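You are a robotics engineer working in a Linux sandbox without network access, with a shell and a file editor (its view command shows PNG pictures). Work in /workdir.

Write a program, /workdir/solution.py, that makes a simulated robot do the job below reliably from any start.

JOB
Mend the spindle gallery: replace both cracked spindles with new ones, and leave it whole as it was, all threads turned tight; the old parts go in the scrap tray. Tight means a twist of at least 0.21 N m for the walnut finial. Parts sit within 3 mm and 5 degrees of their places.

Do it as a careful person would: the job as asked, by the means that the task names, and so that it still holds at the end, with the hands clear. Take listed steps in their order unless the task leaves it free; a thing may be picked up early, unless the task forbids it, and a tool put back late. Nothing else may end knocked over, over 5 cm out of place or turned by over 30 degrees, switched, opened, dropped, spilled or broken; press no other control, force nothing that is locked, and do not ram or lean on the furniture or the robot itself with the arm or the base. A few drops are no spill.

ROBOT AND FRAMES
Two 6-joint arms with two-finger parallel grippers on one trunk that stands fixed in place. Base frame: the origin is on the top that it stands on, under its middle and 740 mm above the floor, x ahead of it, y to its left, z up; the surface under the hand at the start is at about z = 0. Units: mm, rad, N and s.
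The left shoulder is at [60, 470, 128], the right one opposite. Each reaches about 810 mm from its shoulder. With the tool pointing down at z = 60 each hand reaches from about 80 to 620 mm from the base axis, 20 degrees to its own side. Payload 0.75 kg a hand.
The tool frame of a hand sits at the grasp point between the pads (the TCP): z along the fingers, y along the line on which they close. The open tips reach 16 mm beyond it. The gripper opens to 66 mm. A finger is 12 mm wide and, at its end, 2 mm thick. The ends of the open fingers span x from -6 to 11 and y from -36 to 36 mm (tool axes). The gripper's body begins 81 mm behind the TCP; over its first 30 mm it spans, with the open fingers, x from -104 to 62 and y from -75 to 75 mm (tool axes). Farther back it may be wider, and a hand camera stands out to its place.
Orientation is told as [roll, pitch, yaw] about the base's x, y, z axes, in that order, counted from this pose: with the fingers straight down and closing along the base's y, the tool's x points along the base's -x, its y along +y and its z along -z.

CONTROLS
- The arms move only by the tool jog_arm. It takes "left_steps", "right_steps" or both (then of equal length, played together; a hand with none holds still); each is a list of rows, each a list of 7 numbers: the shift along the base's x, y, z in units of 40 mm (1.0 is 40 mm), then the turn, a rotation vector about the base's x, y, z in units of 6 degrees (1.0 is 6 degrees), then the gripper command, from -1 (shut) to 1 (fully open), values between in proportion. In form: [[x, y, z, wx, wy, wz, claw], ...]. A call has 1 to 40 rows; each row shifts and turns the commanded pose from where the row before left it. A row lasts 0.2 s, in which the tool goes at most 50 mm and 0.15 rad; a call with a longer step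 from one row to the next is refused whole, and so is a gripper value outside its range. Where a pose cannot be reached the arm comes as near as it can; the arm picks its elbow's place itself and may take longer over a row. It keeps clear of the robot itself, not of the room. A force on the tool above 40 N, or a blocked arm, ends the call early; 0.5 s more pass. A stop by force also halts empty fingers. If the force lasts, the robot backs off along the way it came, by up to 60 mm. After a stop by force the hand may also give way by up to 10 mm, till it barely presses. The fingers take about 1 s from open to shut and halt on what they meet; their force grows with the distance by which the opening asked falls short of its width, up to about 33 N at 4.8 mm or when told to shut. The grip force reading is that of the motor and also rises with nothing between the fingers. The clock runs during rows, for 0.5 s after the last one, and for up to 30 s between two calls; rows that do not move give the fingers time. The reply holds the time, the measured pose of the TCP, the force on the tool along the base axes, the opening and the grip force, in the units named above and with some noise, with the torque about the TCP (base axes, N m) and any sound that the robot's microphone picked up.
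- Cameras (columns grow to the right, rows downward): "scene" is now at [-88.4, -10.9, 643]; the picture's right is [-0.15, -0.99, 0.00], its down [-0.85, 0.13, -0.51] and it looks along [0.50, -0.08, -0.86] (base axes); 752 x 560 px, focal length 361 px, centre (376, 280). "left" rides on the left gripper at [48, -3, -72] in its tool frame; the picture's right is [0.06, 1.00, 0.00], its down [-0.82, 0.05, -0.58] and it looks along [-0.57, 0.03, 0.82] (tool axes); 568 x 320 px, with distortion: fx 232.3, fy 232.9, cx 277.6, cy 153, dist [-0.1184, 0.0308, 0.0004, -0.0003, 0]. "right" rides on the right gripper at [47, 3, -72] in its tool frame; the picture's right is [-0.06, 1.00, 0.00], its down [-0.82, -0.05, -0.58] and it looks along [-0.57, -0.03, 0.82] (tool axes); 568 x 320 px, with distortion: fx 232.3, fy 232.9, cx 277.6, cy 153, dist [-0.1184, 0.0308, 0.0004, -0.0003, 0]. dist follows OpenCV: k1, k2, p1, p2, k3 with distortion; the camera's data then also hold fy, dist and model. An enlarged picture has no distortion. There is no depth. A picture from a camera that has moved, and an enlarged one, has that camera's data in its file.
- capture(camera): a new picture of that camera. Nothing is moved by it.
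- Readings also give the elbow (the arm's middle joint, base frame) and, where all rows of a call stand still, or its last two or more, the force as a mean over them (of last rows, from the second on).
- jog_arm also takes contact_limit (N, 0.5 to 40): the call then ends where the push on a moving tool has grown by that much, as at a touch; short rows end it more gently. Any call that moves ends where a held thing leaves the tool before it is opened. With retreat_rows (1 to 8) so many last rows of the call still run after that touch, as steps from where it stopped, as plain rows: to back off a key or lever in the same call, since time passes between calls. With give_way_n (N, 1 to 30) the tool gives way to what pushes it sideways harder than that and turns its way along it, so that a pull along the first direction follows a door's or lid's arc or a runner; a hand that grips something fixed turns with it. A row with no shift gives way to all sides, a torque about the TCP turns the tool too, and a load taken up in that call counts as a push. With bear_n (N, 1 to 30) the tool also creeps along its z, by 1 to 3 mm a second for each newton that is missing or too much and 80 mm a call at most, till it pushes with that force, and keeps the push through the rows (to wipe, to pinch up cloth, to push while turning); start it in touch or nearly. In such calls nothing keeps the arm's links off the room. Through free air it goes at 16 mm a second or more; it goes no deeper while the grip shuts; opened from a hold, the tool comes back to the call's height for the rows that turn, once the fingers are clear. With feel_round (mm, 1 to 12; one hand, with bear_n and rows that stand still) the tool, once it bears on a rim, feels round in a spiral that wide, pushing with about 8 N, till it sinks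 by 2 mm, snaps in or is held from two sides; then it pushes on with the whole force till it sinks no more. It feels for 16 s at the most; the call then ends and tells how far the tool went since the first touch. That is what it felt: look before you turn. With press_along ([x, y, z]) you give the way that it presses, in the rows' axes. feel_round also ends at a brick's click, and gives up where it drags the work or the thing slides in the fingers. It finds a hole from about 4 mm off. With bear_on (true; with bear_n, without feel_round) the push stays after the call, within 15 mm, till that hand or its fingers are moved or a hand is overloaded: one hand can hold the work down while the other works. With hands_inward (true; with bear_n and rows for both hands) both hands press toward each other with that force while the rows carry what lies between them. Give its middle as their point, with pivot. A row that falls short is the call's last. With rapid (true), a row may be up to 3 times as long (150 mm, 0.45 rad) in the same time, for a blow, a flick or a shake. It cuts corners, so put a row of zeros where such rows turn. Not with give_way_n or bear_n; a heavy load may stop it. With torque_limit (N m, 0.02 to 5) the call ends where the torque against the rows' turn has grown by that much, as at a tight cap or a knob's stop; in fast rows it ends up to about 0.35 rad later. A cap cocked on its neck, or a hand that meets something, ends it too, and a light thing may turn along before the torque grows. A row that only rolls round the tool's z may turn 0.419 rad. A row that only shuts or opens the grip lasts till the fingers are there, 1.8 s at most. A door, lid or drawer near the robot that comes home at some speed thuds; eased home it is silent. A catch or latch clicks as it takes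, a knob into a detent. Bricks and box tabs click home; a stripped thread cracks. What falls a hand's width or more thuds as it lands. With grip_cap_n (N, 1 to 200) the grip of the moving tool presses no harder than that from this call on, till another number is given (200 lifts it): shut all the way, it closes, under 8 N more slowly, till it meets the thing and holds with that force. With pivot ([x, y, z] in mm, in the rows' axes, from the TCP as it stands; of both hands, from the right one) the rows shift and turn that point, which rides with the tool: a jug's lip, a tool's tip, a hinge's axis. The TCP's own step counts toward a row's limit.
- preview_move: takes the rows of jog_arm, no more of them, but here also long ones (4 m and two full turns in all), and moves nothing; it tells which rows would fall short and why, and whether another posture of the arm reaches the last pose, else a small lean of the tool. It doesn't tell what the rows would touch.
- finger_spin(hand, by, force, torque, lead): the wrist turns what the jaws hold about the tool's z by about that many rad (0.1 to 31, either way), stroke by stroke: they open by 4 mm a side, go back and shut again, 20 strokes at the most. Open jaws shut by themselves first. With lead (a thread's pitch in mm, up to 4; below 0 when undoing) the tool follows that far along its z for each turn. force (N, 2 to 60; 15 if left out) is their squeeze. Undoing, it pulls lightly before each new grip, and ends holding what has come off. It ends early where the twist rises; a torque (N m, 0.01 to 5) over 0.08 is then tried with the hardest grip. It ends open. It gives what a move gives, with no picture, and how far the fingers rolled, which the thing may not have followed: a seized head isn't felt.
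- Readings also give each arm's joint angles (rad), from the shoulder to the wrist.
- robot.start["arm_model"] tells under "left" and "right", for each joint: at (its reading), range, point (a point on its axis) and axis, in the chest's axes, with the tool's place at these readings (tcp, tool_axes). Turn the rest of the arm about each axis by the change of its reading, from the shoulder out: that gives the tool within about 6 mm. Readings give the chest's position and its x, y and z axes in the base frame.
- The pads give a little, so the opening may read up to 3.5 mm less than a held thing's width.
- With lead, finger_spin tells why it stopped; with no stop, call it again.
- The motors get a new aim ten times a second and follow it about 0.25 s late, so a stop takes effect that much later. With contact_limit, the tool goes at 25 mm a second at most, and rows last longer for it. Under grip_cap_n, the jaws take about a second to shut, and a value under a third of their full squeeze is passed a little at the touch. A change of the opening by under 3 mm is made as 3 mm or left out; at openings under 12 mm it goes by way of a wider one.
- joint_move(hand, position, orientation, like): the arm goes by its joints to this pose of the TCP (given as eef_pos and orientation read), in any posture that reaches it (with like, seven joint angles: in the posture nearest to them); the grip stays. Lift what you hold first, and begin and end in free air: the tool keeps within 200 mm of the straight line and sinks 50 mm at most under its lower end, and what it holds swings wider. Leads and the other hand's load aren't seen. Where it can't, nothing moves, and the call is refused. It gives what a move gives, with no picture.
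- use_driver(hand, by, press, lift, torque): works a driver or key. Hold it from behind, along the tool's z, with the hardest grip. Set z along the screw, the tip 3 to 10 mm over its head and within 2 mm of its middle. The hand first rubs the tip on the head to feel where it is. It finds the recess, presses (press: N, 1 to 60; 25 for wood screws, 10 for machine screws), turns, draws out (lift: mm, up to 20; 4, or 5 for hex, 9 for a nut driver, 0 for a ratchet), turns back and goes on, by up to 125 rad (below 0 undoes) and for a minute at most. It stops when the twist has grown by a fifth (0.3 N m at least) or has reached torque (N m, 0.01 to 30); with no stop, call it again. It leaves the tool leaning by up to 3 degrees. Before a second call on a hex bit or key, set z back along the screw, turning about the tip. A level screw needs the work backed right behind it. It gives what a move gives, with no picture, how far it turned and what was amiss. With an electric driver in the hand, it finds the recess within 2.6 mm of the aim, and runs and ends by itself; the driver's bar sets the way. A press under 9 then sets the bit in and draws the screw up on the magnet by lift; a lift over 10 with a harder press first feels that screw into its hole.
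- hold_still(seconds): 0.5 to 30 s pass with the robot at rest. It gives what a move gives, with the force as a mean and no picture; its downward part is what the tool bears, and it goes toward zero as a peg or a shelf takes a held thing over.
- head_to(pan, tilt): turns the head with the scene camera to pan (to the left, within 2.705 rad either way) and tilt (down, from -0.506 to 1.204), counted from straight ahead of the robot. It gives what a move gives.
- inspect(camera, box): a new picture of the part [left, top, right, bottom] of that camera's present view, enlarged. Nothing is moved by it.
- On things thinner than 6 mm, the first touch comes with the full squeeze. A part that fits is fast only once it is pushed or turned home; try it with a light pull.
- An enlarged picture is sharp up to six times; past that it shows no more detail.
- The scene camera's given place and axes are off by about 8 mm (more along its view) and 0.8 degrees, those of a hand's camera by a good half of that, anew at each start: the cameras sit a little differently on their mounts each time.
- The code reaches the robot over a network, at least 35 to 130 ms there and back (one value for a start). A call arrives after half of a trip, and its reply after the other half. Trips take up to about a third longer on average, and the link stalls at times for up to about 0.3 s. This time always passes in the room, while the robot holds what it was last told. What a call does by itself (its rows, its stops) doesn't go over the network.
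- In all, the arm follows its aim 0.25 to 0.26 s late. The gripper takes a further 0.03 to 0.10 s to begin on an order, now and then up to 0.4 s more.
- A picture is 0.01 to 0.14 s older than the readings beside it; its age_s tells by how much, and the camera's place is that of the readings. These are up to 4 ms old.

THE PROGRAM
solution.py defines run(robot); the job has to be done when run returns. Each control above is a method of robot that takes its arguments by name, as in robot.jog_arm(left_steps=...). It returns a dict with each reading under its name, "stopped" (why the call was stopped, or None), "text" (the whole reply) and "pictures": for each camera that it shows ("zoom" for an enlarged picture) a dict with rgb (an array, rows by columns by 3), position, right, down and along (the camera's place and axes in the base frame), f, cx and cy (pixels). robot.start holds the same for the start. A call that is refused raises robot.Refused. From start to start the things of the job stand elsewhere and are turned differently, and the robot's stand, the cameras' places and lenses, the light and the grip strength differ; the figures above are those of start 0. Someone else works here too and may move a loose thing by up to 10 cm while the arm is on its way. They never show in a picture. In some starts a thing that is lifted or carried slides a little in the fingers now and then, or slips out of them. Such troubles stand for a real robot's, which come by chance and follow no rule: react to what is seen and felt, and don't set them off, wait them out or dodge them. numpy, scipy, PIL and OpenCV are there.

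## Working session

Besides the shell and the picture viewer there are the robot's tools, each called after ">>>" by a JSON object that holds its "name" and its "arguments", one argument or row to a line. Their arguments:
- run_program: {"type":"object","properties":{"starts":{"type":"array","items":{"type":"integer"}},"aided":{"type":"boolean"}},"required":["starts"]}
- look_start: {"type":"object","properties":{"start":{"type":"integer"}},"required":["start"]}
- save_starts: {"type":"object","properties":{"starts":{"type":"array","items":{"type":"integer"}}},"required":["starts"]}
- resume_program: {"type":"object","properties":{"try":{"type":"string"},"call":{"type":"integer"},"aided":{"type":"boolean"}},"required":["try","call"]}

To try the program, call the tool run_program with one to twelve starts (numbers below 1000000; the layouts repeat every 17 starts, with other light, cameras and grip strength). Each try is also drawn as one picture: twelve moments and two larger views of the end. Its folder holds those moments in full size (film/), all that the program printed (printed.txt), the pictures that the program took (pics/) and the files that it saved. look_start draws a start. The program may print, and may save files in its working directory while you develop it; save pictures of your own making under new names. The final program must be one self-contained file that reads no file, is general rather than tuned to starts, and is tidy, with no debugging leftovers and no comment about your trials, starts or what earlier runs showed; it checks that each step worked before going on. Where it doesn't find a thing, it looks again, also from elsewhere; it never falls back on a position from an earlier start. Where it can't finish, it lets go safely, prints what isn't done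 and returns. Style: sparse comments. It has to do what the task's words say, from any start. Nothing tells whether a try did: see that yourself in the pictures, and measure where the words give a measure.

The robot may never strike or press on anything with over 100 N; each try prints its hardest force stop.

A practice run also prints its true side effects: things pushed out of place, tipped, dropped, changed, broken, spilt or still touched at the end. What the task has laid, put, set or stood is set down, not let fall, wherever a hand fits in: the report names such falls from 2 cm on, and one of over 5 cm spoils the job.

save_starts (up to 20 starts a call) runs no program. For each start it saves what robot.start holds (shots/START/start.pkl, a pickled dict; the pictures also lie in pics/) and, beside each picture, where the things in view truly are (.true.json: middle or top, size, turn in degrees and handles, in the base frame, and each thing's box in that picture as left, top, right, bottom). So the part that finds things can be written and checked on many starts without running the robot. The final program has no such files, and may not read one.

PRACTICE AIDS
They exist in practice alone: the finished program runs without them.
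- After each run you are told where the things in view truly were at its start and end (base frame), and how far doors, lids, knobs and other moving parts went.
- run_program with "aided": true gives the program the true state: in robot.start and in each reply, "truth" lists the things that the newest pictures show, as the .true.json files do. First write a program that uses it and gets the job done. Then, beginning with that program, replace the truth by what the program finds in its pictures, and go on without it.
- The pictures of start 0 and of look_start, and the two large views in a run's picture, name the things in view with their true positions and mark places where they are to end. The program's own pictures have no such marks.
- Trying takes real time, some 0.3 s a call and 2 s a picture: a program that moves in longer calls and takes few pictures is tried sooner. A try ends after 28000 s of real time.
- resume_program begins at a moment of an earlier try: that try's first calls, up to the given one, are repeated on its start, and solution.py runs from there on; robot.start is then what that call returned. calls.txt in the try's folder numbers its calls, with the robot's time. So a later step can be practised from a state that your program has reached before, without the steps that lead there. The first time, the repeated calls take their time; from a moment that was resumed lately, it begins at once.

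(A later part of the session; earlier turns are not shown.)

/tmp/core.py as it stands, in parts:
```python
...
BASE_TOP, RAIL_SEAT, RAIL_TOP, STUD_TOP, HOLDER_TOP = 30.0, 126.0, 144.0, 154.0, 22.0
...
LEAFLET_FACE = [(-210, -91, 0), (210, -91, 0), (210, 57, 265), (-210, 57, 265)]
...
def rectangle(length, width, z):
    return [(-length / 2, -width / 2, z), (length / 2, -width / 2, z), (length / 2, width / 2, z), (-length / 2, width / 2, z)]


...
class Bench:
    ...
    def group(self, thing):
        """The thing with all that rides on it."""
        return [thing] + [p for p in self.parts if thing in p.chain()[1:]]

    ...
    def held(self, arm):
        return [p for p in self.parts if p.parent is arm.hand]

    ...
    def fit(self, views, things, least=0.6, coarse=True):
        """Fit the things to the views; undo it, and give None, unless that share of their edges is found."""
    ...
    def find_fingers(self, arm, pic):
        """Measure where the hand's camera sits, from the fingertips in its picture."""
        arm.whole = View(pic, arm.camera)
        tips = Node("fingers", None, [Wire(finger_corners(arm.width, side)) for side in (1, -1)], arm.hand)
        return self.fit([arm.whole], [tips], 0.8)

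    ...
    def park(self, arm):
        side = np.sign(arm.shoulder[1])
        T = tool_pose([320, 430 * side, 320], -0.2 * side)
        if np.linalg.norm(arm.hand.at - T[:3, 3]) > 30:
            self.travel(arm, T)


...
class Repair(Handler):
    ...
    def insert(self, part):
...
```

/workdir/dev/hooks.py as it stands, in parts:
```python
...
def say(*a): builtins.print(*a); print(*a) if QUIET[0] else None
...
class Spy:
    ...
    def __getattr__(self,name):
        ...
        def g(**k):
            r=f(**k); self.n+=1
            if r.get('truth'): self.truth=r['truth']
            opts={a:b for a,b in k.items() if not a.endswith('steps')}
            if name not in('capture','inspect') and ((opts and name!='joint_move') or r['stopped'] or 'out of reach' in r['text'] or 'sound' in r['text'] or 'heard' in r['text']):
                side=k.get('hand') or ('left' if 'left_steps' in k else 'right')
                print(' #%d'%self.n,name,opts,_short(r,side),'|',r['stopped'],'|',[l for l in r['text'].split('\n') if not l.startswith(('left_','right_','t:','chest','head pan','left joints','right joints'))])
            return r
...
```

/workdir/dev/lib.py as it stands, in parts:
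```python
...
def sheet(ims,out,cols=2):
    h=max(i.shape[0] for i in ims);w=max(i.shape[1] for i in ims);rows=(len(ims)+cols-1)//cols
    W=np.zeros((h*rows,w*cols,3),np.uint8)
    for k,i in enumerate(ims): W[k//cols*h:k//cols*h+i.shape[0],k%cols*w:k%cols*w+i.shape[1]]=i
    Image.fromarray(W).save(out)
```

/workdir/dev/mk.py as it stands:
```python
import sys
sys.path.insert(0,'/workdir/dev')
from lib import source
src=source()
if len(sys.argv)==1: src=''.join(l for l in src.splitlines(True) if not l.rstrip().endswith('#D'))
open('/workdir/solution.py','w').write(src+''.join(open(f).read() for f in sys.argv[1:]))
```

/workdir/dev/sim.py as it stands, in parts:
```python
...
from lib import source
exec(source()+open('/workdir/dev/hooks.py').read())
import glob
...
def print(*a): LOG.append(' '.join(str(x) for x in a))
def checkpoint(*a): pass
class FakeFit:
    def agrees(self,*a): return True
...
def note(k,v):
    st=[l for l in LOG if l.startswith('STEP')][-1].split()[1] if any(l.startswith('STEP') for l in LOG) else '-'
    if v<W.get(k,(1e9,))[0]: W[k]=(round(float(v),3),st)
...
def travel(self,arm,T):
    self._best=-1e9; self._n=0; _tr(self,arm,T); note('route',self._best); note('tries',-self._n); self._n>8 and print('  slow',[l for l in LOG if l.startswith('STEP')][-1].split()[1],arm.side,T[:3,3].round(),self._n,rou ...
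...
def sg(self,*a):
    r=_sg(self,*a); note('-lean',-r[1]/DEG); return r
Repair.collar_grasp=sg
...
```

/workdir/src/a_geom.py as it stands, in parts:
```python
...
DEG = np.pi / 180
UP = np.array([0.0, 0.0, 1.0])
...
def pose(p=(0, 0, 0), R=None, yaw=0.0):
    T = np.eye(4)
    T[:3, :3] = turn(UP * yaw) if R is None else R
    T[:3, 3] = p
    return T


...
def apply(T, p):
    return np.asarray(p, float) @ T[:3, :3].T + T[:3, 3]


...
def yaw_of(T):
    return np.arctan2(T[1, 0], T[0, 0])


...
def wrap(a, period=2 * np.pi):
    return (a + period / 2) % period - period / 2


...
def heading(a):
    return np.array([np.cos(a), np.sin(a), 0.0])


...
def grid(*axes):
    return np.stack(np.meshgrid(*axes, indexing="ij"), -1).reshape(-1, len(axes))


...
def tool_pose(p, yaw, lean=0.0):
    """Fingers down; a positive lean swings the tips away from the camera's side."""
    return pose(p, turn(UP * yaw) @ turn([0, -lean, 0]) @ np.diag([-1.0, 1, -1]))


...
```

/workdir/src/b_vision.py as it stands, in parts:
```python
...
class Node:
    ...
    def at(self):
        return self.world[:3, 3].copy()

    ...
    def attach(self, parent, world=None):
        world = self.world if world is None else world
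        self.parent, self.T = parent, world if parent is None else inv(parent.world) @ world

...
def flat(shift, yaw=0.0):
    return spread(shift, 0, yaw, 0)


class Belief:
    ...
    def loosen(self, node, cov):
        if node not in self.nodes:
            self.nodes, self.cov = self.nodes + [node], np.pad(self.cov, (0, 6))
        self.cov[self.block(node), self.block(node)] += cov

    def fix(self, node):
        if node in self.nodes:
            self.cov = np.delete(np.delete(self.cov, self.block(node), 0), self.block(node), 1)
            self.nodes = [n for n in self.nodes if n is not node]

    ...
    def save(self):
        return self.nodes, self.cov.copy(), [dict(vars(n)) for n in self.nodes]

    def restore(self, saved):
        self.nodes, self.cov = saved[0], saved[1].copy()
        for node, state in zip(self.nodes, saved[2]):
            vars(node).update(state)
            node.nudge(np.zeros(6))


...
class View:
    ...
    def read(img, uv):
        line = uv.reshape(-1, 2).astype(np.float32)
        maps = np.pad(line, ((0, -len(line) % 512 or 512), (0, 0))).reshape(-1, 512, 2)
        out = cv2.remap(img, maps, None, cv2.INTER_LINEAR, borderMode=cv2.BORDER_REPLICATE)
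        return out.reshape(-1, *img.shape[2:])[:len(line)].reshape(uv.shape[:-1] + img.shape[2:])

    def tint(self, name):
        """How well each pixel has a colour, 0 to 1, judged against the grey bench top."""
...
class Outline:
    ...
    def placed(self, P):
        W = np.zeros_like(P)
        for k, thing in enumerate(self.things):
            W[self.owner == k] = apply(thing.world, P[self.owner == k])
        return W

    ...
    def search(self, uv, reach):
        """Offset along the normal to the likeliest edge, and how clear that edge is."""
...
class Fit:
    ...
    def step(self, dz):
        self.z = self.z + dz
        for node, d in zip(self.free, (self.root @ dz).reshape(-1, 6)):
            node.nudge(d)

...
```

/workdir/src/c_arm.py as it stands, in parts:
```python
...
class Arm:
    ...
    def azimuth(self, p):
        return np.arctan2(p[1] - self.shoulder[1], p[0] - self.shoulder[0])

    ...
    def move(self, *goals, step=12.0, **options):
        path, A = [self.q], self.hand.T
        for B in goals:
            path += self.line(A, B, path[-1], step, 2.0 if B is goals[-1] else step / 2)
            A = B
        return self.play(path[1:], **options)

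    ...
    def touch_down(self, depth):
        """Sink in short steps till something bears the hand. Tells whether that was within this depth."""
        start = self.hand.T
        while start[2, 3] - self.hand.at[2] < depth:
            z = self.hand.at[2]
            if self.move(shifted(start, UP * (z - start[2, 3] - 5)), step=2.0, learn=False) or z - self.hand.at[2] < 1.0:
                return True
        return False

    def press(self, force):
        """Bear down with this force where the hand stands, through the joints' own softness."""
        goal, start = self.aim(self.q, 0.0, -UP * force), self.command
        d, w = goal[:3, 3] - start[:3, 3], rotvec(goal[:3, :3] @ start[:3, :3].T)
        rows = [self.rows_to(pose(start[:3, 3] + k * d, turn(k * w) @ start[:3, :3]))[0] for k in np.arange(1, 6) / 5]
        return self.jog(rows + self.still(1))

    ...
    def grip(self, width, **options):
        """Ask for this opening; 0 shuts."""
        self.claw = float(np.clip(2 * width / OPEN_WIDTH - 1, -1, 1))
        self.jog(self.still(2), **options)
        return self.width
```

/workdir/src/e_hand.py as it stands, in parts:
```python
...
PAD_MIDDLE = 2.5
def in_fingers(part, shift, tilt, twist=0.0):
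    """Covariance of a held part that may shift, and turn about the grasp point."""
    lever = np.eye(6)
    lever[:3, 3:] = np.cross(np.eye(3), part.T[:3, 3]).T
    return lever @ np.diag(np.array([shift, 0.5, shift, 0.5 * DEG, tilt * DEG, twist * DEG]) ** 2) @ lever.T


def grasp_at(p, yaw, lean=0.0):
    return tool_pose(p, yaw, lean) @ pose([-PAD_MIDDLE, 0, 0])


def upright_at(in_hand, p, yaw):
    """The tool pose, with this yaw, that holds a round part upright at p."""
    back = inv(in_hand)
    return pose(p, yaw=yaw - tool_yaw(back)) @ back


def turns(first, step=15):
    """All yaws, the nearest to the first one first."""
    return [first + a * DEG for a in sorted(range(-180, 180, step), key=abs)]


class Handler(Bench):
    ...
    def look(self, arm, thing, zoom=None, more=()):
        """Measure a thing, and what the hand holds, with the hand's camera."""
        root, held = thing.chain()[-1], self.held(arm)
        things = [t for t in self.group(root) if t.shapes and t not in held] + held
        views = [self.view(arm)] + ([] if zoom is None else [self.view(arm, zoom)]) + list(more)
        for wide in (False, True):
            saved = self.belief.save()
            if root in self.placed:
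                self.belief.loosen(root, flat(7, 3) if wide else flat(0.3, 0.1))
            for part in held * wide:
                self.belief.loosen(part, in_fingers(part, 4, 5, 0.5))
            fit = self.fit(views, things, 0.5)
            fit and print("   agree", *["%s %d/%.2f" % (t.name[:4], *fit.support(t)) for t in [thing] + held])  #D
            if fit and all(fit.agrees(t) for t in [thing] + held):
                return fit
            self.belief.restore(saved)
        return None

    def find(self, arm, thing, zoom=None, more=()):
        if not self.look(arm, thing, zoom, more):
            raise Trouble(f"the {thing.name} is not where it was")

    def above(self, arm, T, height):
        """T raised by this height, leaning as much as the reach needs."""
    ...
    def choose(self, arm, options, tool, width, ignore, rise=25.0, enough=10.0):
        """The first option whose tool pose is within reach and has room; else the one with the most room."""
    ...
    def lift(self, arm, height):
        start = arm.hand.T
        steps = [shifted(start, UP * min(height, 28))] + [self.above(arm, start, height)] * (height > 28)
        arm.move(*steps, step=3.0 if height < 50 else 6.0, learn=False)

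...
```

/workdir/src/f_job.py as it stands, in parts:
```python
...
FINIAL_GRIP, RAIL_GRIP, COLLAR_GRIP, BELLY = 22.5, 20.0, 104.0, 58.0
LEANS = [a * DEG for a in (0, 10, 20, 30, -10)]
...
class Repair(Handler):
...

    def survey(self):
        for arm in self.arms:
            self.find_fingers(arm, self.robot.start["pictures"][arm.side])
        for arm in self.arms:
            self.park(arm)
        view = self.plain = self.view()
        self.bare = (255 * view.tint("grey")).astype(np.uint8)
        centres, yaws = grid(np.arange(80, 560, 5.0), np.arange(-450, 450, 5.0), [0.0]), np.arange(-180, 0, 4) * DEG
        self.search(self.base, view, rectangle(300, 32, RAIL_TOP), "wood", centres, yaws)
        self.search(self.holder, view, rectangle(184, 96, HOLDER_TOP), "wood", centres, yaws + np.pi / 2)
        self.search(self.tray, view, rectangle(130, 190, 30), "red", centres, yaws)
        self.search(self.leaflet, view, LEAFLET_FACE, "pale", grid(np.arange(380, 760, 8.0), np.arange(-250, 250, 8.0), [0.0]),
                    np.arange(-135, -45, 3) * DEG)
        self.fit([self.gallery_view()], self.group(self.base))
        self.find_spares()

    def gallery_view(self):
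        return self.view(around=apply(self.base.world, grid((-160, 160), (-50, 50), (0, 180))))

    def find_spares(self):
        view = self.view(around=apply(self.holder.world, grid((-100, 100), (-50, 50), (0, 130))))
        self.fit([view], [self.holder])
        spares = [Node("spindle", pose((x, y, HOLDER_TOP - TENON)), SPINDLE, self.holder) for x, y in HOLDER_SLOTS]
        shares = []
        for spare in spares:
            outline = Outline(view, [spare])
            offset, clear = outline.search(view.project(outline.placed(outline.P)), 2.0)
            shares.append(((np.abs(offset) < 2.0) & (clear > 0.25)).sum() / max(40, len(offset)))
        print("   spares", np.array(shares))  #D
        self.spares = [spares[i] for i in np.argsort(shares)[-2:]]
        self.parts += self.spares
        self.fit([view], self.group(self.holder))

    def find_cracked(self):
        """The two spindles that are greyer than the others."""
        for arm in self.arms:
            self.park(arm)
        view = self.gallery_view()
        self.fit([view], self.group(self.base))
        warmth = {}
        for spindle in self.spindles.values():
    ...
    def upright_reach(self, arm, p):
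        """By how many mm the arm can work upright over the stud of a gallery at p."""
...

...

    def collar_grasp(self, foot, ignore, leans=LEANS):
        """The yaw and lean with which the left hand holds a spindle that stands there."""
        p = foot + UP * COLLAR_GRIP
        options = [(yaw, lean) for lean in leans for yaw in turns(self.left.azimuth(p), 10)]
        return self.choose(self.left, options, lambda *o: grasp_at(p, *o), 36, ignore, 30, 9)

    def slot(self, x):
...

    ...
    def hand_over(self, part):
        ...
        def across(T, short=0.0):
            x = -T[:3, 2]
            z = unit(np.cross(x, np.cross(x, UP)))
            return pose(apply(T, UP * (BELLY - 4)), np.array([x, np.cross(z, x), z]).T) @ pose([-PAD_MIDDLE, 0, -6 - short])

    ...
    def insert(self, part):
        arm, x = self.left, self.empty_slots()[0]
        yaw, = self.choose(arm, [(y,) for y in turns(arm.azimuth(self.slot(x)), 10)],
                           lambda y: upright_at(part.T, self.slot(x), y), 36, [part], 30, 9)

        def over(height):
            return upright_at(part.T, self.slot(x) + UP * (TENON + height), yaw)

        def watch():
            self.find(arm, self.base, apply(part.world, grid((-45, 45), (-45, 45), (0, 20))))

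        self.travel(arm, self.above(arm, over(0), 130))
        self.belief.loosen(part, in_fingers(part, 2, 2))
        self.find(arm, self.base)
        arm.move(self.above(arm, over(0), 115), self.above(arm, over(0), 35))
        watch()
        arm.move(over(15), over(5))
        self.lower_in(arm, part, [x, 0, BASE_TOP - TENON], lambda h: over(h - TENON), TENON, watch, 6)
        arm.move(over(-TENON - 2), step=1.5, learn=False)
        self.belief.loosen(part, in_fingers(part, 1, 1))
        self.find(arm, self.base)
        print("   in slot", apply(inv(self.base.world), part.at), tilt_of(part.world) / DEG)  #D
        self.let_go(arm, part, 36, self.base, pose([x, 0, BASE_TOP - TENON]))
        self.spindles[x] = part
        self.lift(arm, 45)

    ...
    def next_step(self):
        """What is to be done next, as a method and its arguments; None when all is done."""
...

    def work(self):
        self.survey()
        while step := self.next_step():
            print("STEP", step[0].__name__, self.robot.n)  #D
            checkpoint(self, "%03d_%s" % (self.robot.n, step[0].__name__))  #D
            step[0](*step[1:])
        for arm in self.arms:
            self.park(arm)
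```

```bash
cd /workdir; grep -h "^ #" runs/041_start*/log.txt | grep -v "torque_limit': 0.[0-9]*} .*| None | \[\]\|the torque grew" | cut -c1-330; echo; for s in 3 4; do grep -B9 "CHECKPOINT crash" runs/041_start$s/log.txt | cut -c1-140; done; grep "lower\|in slot" runs/041_start5/log.txt | cut -c1-120; echo; grep -h "lower" runs/041_start{2,6,7,8,9,10,11,14,15}/log.txt | awk '$4>0' | cut -c1-120
```

```text
 #195 jog_arm {} [ 197.1 -320.5   20. ] F[-2.  -0.7  9.4] M[0.01 0.04 0.03] w17.4 g33 t445 | stopped in row 6 (right hand): the force on the tool passed its limit at 42 N (the readings are from after the stop); the commanded pose is now the measured one | ['stops so far: 1, the hardest at 42 N', 'stopped in row 6 (right hand): t
 #337 jog_arm {'torque_limit': 0.2} [253.7  19.6 173.6] F[ 0.8 -3.3  6.9] M[0.17 0.07 0.03] w31.5 g33 t733 | None | ['stops so far: 1, the hardest at 42 N']
 #348 jog_arm {'torque_limit': 0.13} [253.7  19.8 174.4] F[ 2.9 -7.  11.2] M[0.33 0.02 0.06] w31.5 g33 t754 | None | ['stops so far: 1, the hardest at 42 N']
 #359 jog_arm {'torque_limit': 0.13} [253.5  21.2 173.8] F[-2.4  4.2  1.7] M[-0.07 -0.09  0.08] w31.9 g32 t776 | None | ['stops so far: 1, the hardest at 42 N']
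 #367 jog_arm {'torque_limit': 0.13} [253.   22.7 173.3] F[ 2.9 -7.2 12.9] M[ 0.34 -0.03  0.05] w31.9 g33 t793 | None | ['stops so far: 1, the hardest at 42 N']
 #377 jog_arm {'torque_limit': 0.13} [251.9  23.9 171. ] F[-2.6  4.3  4.2] M[ 0.16 -0.18  0.04] w31.5 g33 t815 | None | ['stops so far: 1, the hardest at 42 N']
 #388 jog_arm {'torque_limit': 0.13} [251.4  25.  172.2] F[-0.7 -1.7  6.3] M[-0.03 -0.18  0.04] w31.7 g33 t841 | None | ['stops so far: 1, the hardest at 42 N']
 #389 jog_arm {'torque_limit': 0.13} [252.2  25.6 171.4] F[ 2.8 -6.  11.6] M[0.34 0.02 0.08] w31.5 g32 t845 | None | ['stops so far: 1, the hardest at 42 N']
 #397 jog_arm {'torque_limit': 0.13} [251.   27.2 170.6] F[-1.6  1.7  4.7] M[-0.11 -0.17  0.06] w31.9 g33 t866 | None | ['stops so far: 1, the hardest at 42 N']
 #398 jog_arm {'torque_limit': 0.13} [253.2  27.8 169.8] F[ 3.  -5.  10.5] M[ 0.43 -0.04  0.1 ] w31.9 g33 t870 | None | ['stops so far: 1, the hardest at 42 N']

   meet ((250, -40, 240), -1.5707963267948966, 0.7853981633974483)
  fit 36 ['left '] spindle 70/0.80 z 1.3
   agree spin 70/0.80 spin 70/0.80
  fit 37 ['right'] spindle 55/0.62 z 1.0
   agree spin 55/0.62
  fit 38 ['right'] spindle 66/0.51 z 1.1
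   agree spin 66/0.51
  fit 39 ['right'] spindle 73/0.42 z 1.3
  fit 40 ['right'] spindle 73/0.42 z 1.3
CHECKPOINT crash call 145
   agree spin 100/0.83
   miss [-0.02 -0.55  0.12] [-0.02 -0.55  0.12]
STEP hand_over 135
CHECKPOINT 135_hand_over call 135
   meet ((250, -40, 240), -1.5707963267948966, 0.7853981633974483)
  fit 36 ['left '] spindle 67/0.80 z 0.6
   agree spin 67/0.80 spin 67/0.80
  fit 37 ['right'] spindle 40/0.48 z 2.3
  fit 38 ['right'] spindle 40/0.48 z 2.3
CHECKPOINT crash call 140
   lower spindle 10.0 0 [ 0.39  0.11 12.53] [ 0.32 -0.88  9.45] tilt 0.5
   lower spindle 10.0 1 [ 1.27 -0.18 12.59] [ 1.   -0.86  9.61] tilt 1.0
   lower spindle 10.0 2 [-1.27  1.16 11.69] [-0.97  0.5   9.72] tilt 0.7
   lower spindle 10.0 3 [-0.01 -0.89 12.36] [-0.19 -0.25  5.62] tilt 1.1
   in slot [-83.2   -0.22  20.16] 0.17958123595378495
   lower spindle 10.0 0 [-2.68  3.92  8.57] [-5.44  7.73  9.8 ] tilt 4.0
   lower spindle 10.0 1 [ 1.88 -3.31 11.66] [ 4.02 -6.87  9.63] tilt 0.8
   lower spindle 10.0 2 [ 1.06 -0.29 12.51] [ 2.96 -2.8   9.18] tilt 0.8
   lower spindle 10.0 3 [-1.08  0.72 13.1 ] [ 0.42 -2.08  8.92] tilt 0.9
   lower spindle 10.0 4 [-1.01  1.87 12.58] [-0.21  0.42  8.96] tilt 0.5
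   lower spindle 10.0 5 [-1.37  2.07 12.13] [ 0.39 -0.03  8.77] tilt 0.6
   lower spindle 10.0 6 [-1.64  2.3  12.81] [-0.03 -0.35  8.51] tilt 0.5
   lower spindle 10.0 7 [-2.13  2.52 12.61] [0.36 0.51 8.58] tilt 0.5
    self.lower_in(arm, part, [x, 0, BASE_TOP - TENON], lambda h: over(h - TENON), TENON, watch, 6)
  File "solution.py", line 1516, in lower_in
FAILED 410 Trouble('the spindle does not go in') ['work', 'insert', 'lower_in']

   lower spindle 10.0 1 [-1.01  1.09 12.86] [-0.06  0.2   4.08] tilt 0.5
   lower spindle 10.0 1 [ 0.19  1.12 12.7 ] [ 0.41 -0.71  8.4 ] tilt 0.3
   lower spindle 10.0 2 [-0.33  1.33 12.84] [0.03 0.44 6.43] tilt 0.5
   lower spindle 10.0 1 [ 0.95  0.32 12.45] [0.09 0.12 3.13] tilt 0.3
```

```bash
cd /workdir && grep -n "lower spindle\|STEP insert\|  fit" runs/041_start5/log.txt | sed -n '/STEP insert/,$p' | cut -c1-120 | sed -n '1,60p' | awk '{printf "%s\n",$0}' | cut -d: -f2- | head -48; python3 - <<'E'
import sys; sys.path.insert(0,'dev')
from lib import *
fs=['041_start3/fit037_0','041_start3/fit039_0','041_start4/fit037_0','041_start2/fit039_0']
sheet([np.array(Image.open(f'runs/{n}.jpg').convert('RGB')) for n in fs],'/tmp/s.png',2)
E
```

```text
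STEP insert 212
  fit 54 ['left '] gallery 74/0.97 spindle 162/0.84 z 1.4
  fit 55 ['left ', 'left z'] gallery 291/0.89 spindle 330/0.77 z 2.0
  fit 56 ['left ', 'left z'] gallery 280/0.85 spindle 351/0.79 z 0.8
  fit 57 ['left ', 'left z'] gallery 290/0.91 spindle 326/0.75 z 2.1
   lower spindle 10.0 0 [ 0.39  0.11 12.53] [ 0.32 -0.88  9.45] tilt 0.5
  fit 58 ['left ', 'left z'] gallery 277/0.86 spindle 343/0.76 z 0.6
  fit 59 ['left ', 'left z'] gallery 259/0.91 spindle 336/0.75 z 3.2
   lower spindle 10.0 1 [ 1.27 -0.18 12.59] [ 1.   -0.86  9.61] tilt 1.0
  fit 60 ['left ', 'left z'] gallery 272/0.90 spindle 372/0.76 z 0.6
  fit 61 ['left ', 'left z'] gallery 271/0.92 spindle 370/0.76 z 0.6
  fit 62 ['left ', 'left z'] gallery 253/0.94 spindle 366/0.77 z 2.3
   lower spindle 10.0 2 [-1.27  1.16 11.69] [-0.97  0.5   9.72] tilt 0.7
  fit 63 ['left ', 'left z'] gallery 250/0.91 spindle 352/0.74 z 1.0
  fit 64 ['left ', 'left z'] gallery 243/0.92 spindle 411/0.85 z 2.4
   lower spindle 10.0 3 [-0.01 -0.89 12.36] [-0.19 -0.25  5.62] tilt 1.1
  fit 65 ['left '] gallery 143/0.88 spindle 206/0.87 z 0.6
  fit 66 ['left '] holder 153/0.98 spindle 60/0.75 z 1.3
  fit 67 ['left '] holder 154/1.00 spindle 90/0.84 z 0.8
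  fit 68 ['left '] holder 161/1.00 spindle 111/0.88 z 1.0
STEP insert 273
  fit 69 ['left '] gallery 88/0.88 spindle 90/0.76 z 0.8
  fit 70 ['left ', 'left z'] gallery 288/0.71 spindle 276/0.80 z 1.6
  fit 71 ['left ', 'left z'] gallery 238/0.89 spindle 267/0.75 z 1.2
  fit 72 ['left ', 'left z'] gallery 234/0.87 spindle 284/0.76 z 0.6
  fit 73 ['left ', 'left z'] gallery 252/0.95 spindle 226/0.65 z 0.5
  fit 74 ['left ', 'left z'] gallery 241/0.92 spindle 205/0.58 z 2.5
  fit 75 ['left ', 'left z'] gallery 236/0.89 spindle 300/0.88 z 1.3
   lower spindle 10.0 0 [-2.68  3.92  8.57] [-5.44  7.73  9.8 ] tilt 4.0
  fit 76 ['left ', 'left z'] gallery 236/0.83 spindle 201/0.55 z 0.7
  fit 77 ['left ', 'left z'] gallery 234/0.86 spindle 299/0.88 z 1.7
  fit 78 ['left ', 'left z'] gallery 311/0.93 spindle 173/0.58 z 0.5
  fit 79 ['left ', 'left z'] gallery 311/0.93 spindle 226/0.94 z 1.8
  fit 80 ['left ', 'left z'] gallery 353/0.94 spindle 152/0.88 z 2.4
  fit 81 ['left ', 'left z'] gallery 308/0.87 spindle 140/0.86 z 1.2
   lower spindle 10.0 1 [ 1.88 -3.31 11.66] [ 4.02 -6.87  9.63] tilt 0.8
  fit 82 ['left ', 'left z'] gallery 316/0.85 spindle 124/0.86 z 0.9
  fit 83 ['left ', 'left z'] gallery 301/0.88 spindle 118/0.80 z 1.0
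   lower spindle 10.0 2 [ 1.06 -0.29 12.51] [ 2.96 -2.8   9.18] tilt 0.8
  fit 84 ['left ', 'left z'] gallery 304/0.88 spindle 122/0.87 z 0.9
  fit 85 ['left ', 'left z'] gallery 301/0.92 spindle 122/0.87 z 1.0
   lower spindle 10.0 3 [-1.08  0.72 13.1 ] [ 0.42 -2.08  8.92] tilt 0.9
  fit 86 ['left ', 'left z'] gallery 308/0.86 spindle 131/0.86 z 1.0
  fit 87 ['left ', 'left z'] gallery 299/0.86 spindle 117/0.85 z 0.7
  fit 88 ['left ', 'left z'] gallery 273/0.83 spindle 111/0.83 z 0.6
   lower spindle 10.0 4 [-1.01  1.87 12.58] [-0.21  0.42  8.96] tilt 0.5
  fit 89 ['left ', 'left z'] gallery 284/0.83 spindle 109/0.83 z 0.5
  fit 90 ['left ', 'left z'] gallery 267/0.84 spindle 104/0.80 z 0.6
```

View /tmp/s.png

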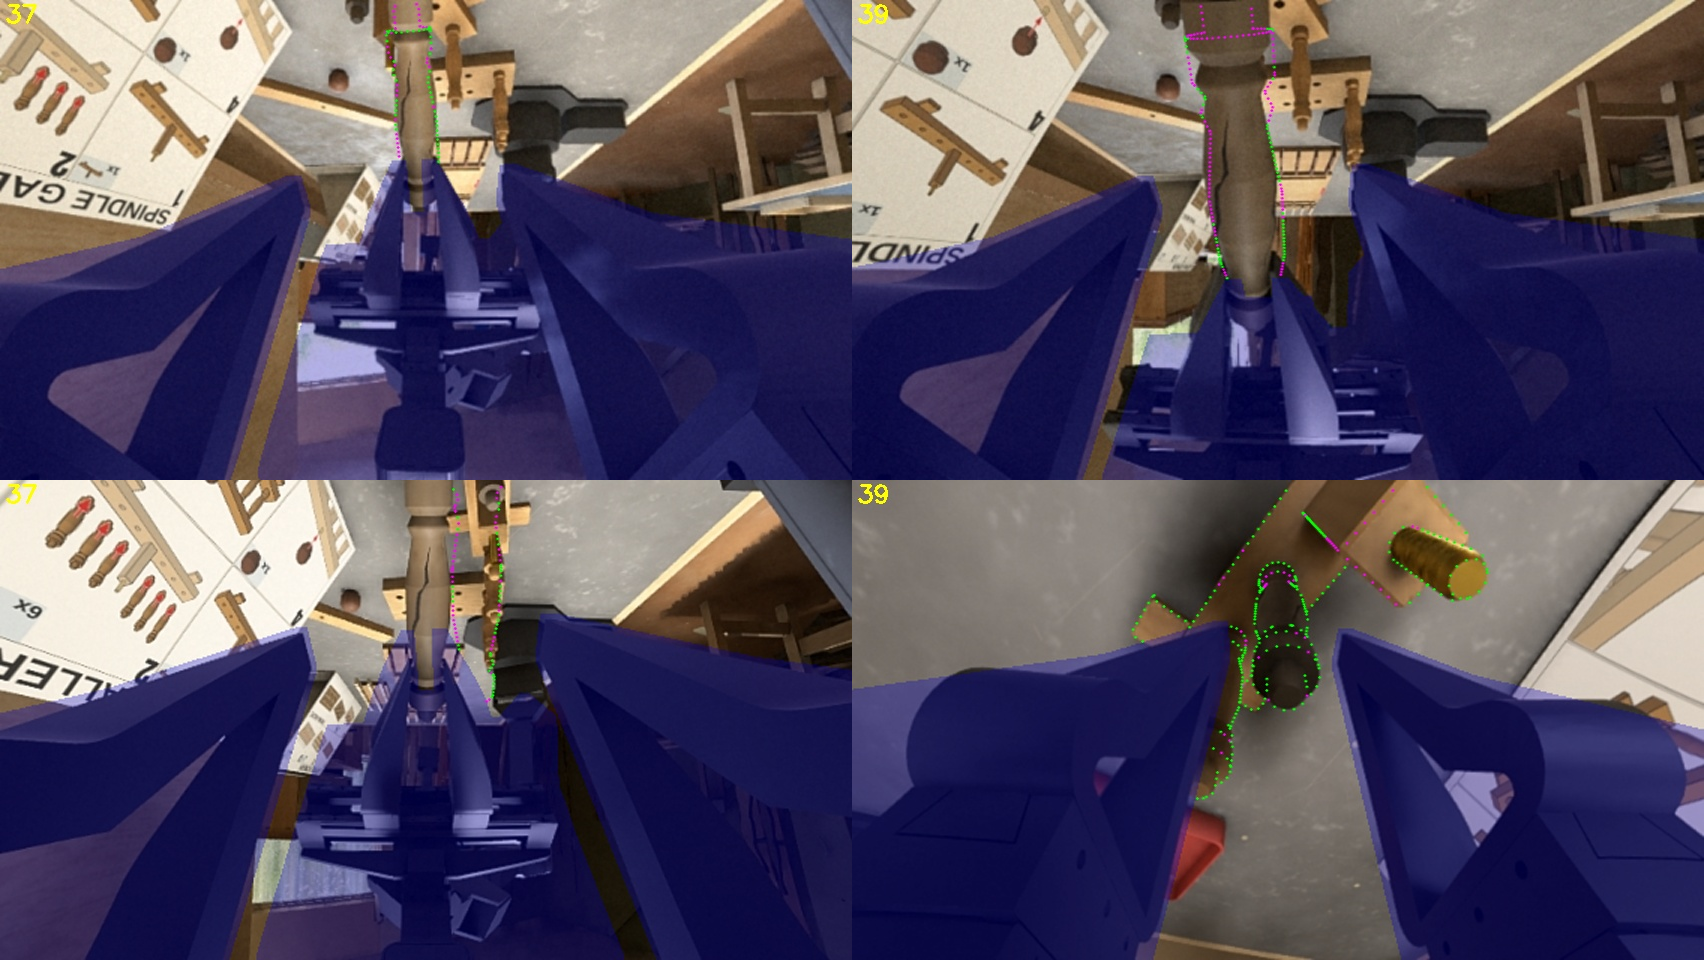

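```bash
cd /workdir && python3 - <<'E'
import sys; sys.path.insert(0,'dev')
from lib import *
fs=['056_1','057_1','070_1','071_1','073_1','089_1']
sheet([np.array(Image.open(f'runs/041_start5/fit{n}.jpg').convert('RGB')) for n in fs],'/tmp/s.png',2)
E
```

```text
(no output)
```

View /tmp/s.png

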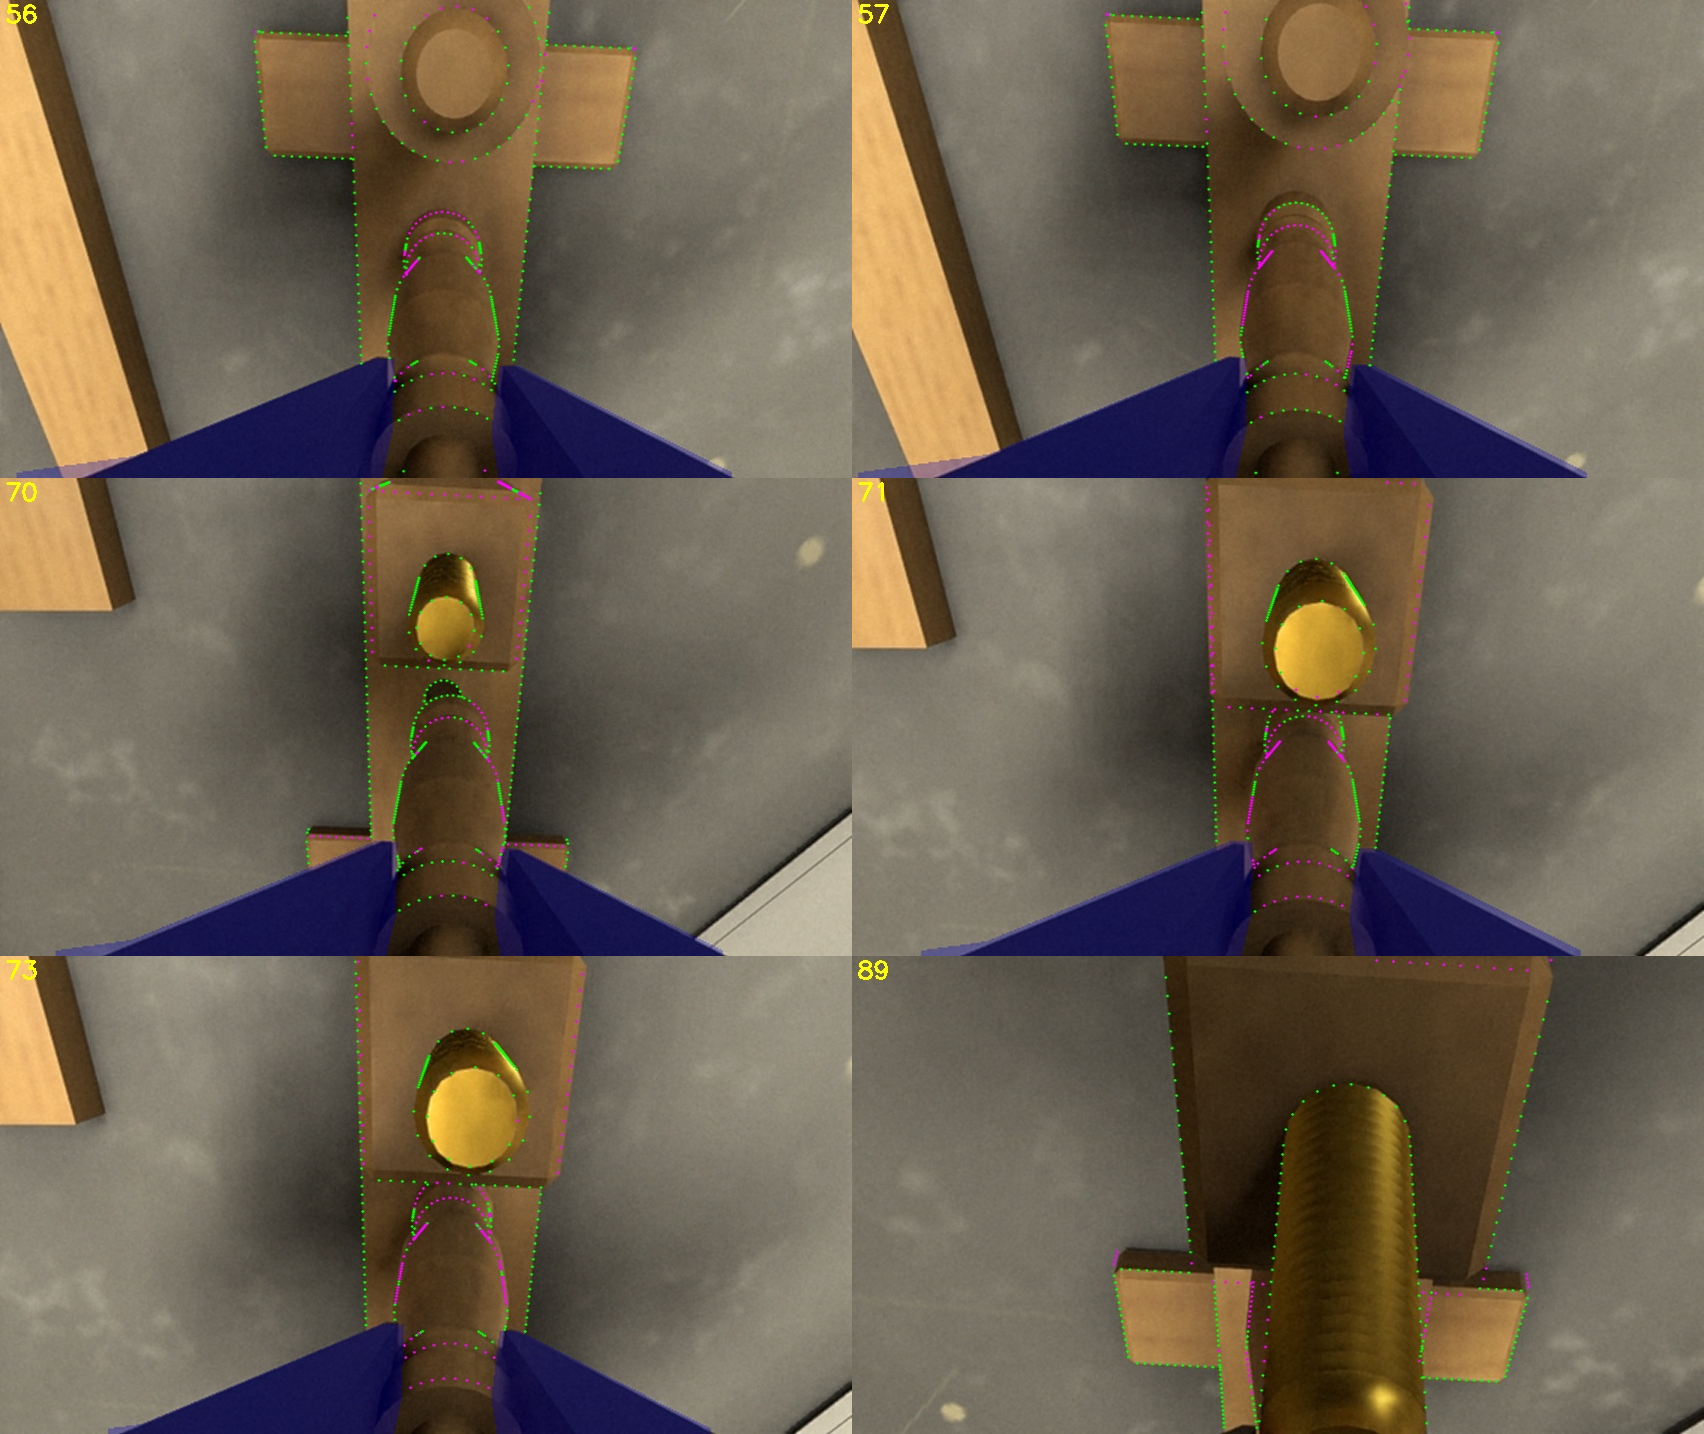

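```bash
cd /workdir && python3 - <<'E'
p='src/c_arm.py'; s=open(p).read()
s=s.replace("UP * (z - start[2, 3] - 5)), step=2.0, learn=False) or z - self.hand.at[2] < 1.0","UP * (z - start[2, 3] - 4)), step=1.5, learn=False) or z - self.hand.at[2] < 0.9")
open(p,'w').write(s)

p='src/e_hand.py'; s=open(p).read()
s=s.replace('''            for part in held * wide:
                self.belief.loosen(part, in_fingers(part, 4, 5, 0.5))
''','''            if wide:
                self.belief.loosen(arm.hand, np.eye(6) * 0.006 ** 2)
                for part in held:
                    self.belief.loosen(part, in_fingers(part, 4, 5, 0.5))
''')
open(p,'w').write(s)

p='src/f_job.py'; s=open(p).read()
old=s[s.index("    def survey(self):"):s.index("    def gallery_view(self):")]
new='''    def survey(self):
        for arm in self.arms:
            self.find_fingers(arm, self.robot.start["pictures"][arm.side])
        for arm in self.arms:
            self.park(arm)
        view = self.plain = self.view()
        self.bare = (255 * view.tint("grey")).astype(np.uint8)
        for thing in (self.base, self.holder, self.tray, self.leaflet):
            self.locate(thing, view)
        self.fit([self.gallery_view()], self.group(self.base))
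        self.find_spares()
        arm = min(self.arms, key=lambda a: self.upright_reach(a, self.base.at))
        out = arm.azimuth(self.base.at)
        self.travel(arm, self.above(arm, tool_pose(self.base.at - 40 * heading(out), out), 270))
        self.look(arm, self.base)

    def locate(self, thing, view):
        """Find a thing in the scene picture: where it was, else near there, else anywhere on the bench."""
        known, before = thing in self.placed, thing.T
        if known:
            saved = self.belief.save()
            self.belief.loosen(thing, flat(4, 2))
            if self.fit([view], self.group(thing), 0.7 if thing is self.tray else 0.85):
                return True
            self.belief.restore(saved)
        centres, yaws = grid(np.arange(60, 600, 5.0), np.arange(-480, 480, 5.0), [0.0]), np.arange(-180, 0, 4) * DEG
        if thing is self.leaflet:
            return self.search(thing, view, LEAFLET_FACE, "pale", grid(np.arange(380, 760, 8.0), np.arange(-250, 250, 8.0), [0.0]),
                               np.arange(-135, -45, 3) * DEG)
        if known:
            yaws = yaws + np.pi / 2 + yaw_of(before)
        elif thing is self.holder:
            yaws = yaws + np.pi / 2
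        patch = {self.base: rectangle(300, 32, RAIL_TOP) if self.rail.parent is thing else rectangle(300, 44, BASE_TOP),
                 self.holder: rectangle(184, 96, HOLDER_TOP), self.tray: rectangle(130, 190, 30),
                 self.rail: rectangle(300, 32, 18), self.finial: rectangle(20, 20, 20)}[thing]
        near = centres[np.linalg.norm(centres - before[:3, 3], axis=1) < 140]
        found = any(self.search(thing, view, patch, "red" if thing is self.tray else "wood", places, yaws)
                    for places in [near] * known + [centres])
        print("   located", thing.name, found, before[:3, 3], thing.at, "%.0f %.0f" % (yaw_of(before) / DEG, yaw_of(thing.T) / DEG))  #D
        return found

'''
s=s.replace(old,new)
s=s.replace('''    def collar_grasp(self, foot, ignore, leans=LEANS):
        """The yaw and lean with which the left hand holds a spindle that stands there."""
        p = foot + UP * COLLAR_GRIP
        options = [(yaw, lean) for lean in leans for yaw in turns(self.left.azimuth(p), 10)]
        return self.choose(self.left, options, lambda *o: grasp_at(p, *o), 36, ignore, 30, 9)
''','''    def aslant_first(self, options):
        """Options that begin with a yaw; those go first from which the camera sees past the neighbouring spindles."""
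        return sorted(options, key=lambda o: abs(wrap(o[0] - yaw_of(self.base.T), np.pi)) < 28 * DEG)

    def collar_grasp(self, foot, ignore, leans=LEANS):
        """The yaw and lean with which the left hand holds a spindle that stands there."""
        p = foot + UP * COLLAR_GRIP
        options = self.aslant_first([(yaw, lean) for lean in leans for yaw in turns(self.left.azimuth(p), 10)])
        return self.choose(self.left, options, lambda *o: grasp_at(p, *o), 36, ignore, 30, 8)
''')
s=s.replace('''        yaw, = self.choose(arm, [(y,) for y in turns(arm.azimuth(self.slot(x)), 10)],
                           lambda y: upright_at(part.T, self.slot(x), y), 36, [part], 30, 9)
''','''        yaw, = self.choose(arm, self.aslant_first([(y,) for y in turns(arm.azimuth(self.slot(x)), 5)]),
                           lambda y: upright_at(part.T, self.slot(x), y), 36, [part], 30, 8)
''')
s=s.replace('''            self.find(arm, self.base, apply(part.world, grid((-45, 45), (-45, 45), (0, 20))))
''','''            around = apply(part.world, grid((-45, 45), (-45, 45), (0, 20)))
            self.find(arm, self.base, around, [self.view(around=np.vstack([around, around + UP * 70]))])
''')
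s=s.replace("pose([-PAD_MIDDLE, 0, -6 - short])","pose([-PAD_MIDDLE, 0, -7.5 - short])")
old=s[s.index("    def work(self):"):]
new='''    def back_off(self, arm):
        """Take the hand up and out of the way, with what it still holds."""
        for part in self.held(arm):
            if arm.grip(0) < 3:
                part.attach(None)
                self.belief.fix(part)
                arm.load = 0.0
                raise RuntimeError("lost " + part.name)  #D
        if not self.held(arm):
            if arm.claw == -1:
                arm.press(0)
                arm.grip(arm.width + 20)
            if arm.hand.at[2] < 290:
                arm.move(arm.hand.T @ pose(-UP * 45), step=5.0, learn=False)
        if arm.hand.at[2] < 250:
            self.lift(arm, 270 - arm.hand.at[2])

    def recover(self):
        """Clear the hands away and see afresh where everything is."""
        arms = sorted(self.arms, key=lambda a: len(self.held(a)))
        for arm in arms:
            self.back_off(arm)
        for arm in arms:
            self.park(arm)
        view = self.view()
        for thing in self.placed[1:]:
            self.locate(thing, view)

    def work(self):
        self.survey()
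        troubles = 0
        while step := self.next_step():
            print("STEP", step[0].__name__, self.robot.n)  #D
            checkpoint(self, "%03d_%s" % (self.robot.n, step[0].__name__))  #D
            try:
                step[0](*step[1:])
            except Trouble as trouble:
                say("TROUBLE", self.robot.n, step[0].__name__, trouble)  #D
                print(traceback.format_exc())  #D
                troubles += 1
                if troubles > 4:
                    raise
                self.recover()
        for arm in self.arms:
            self.park(arm)
'''
s=s.replace(old,new)
open(p,'w').write(s)
p='dev/hooks.py'; s=open(p).read()
s=s.replace("if not l.startswith(('left_',","if not l.startswith(('stop','left_',")
open(p,'w').write(s)
p='dev/sim.py'; s=open(p).read()
s=s.replace("def checkpoint(*a): pass","def checkpoint(*a): pass\ndef say(*a): raise RuntimeError(str(a))")
s=s.replace("note('-lean',-r[1]/DEG); return r","note('-lean',-r[1]/DEG); a[0][2]>15 and note('off',abs(wrap(r[0]-yaw_of(self.base.T),np.pi))/DEG); return r")
open(p,'w').write(s)
E
cd dev && timeout 570 python3 sim.py | sed "s/'margin.*'room'/ room/" | cut -c1-200; cd .. && python3 dev/mk.py dev/hooks.py dev/all.py
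```

```text
0 ok 8s right { room: (7.788, 'scrap'), '-lean': (-10.0, 'pull'), 'off': (16.446, 'take_spare')} []
1 ok 8s right { room: (7.406, 'insert'), '-lean': (-20.0, 'pull'), 'off': (22.362, 'pull')} []
2 ok 8s left { room: (7.677, 'scrap'), '-lean': (-10.0, 'pull'), 'off': (34.07, 'take_spare')} []
3 ok 8s left { room: (7.682, 'scrap'), '-lean': (-0.0, 'pull'), 'off': (28.065, 'take_spare')} []
4 ok 9s left { room: (7.692, 'scrap'), '-lean': (-0.0, 'pull'), 'off': (35.123, 'pull')} ['slow insert left [208.  10. 264.] 11 3', 'slow take_rail left [428. 392. 120.] 13 0']
5 ok 8s left { room: (7.675, 'scrap'), '-lean': (-0.0, 'pull'), 'off': (32.037, 'take_spare')} ['slow set_finial_aside left [160. 260.  61.] 24 0', 'slow take_rail left [349.  61. 246.] 12 2', 'slow s
6 ok 7s right { room: (7.69, 'scrap'), '-lean': (-10.0, 'pull'), 'off': (31.885, 'pull')} []
7 ok 8s left {'room': (5.751, 'bring_within_reach'), 'margin': (0.103, 'take_rail'), 'reach': (6.855, 'insert'), 'route': (0.227, 'put_aside'), 'tries': (-6.0, 'take_rail'), '-lean': (-0.0, 'pull'), '
8 ok 8s left { room: (7.708, 'scrap'), '-lean': (-0.0, 'pull'), 'off': (30.845, 'pull')} []
9 ok 8s right { room: (7.735, 'scrap'), '-lean': (-20.0, 'pull'), 'off': (11.257, 'pull')} []
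10 ok 9s right { room: (7.67, 'scrap'), '-lean': (-10.0, 'pull'), 'off': (30.983, 'pull')} ['slow scrap right [ 192. -299.  101.] 18 4']
11 ok 8s right { room: (7.658, 'scrap'), '-lean': (-20.0, 'pull'), 'off': (2.998, 'take_spare')} []
12 ok 8s left { room: (7.697, 'scrap'), '-lean': (-0.0, 'pull'), 'off': (36.883, 'take_spare')} []
13 ok 12s left { room: (7.77, 'scrap'), '-lean': (-0.0, 'pull'), 'off': (35.159, 'take_spare')} ['slow put_aside left [198. 240.  60.] 18 2', 'slow insert left [183.  56. 264.] 12 2', 'slow take_rail 
14 ok 8s left {'room': (7.705, 'scrap'), 'margin': (0.045, 'take_rail'), 'reach': (6.566, 'insert'), 'route': (0.034, 'set_finial_aside'), 'tries': (-6.0, 'take_rail'), '-lean': (-10.0, 'pull'), 'off'
15 ok 8s left {'room': (7.742, 'scrap'), 'margin': (0.089, 'put_aside'), 'reach': (6.052, 'pull'), 'route': (0.109, 'take_rail'), 'tries': (-7.0, 'set_finial_aside'), '-lean': (-20.0, 'pull'), 'off': 
16 ok 10s left { room: (7.771, 'scrap'), '-lean': (-10.0, 'pull'), 'off': (31.385, 'take_spare')} ['slow hand_over left [250.  -9. 275.] 11 1', 'slow take_rail left [422. 369. 120.] 11 1']
```

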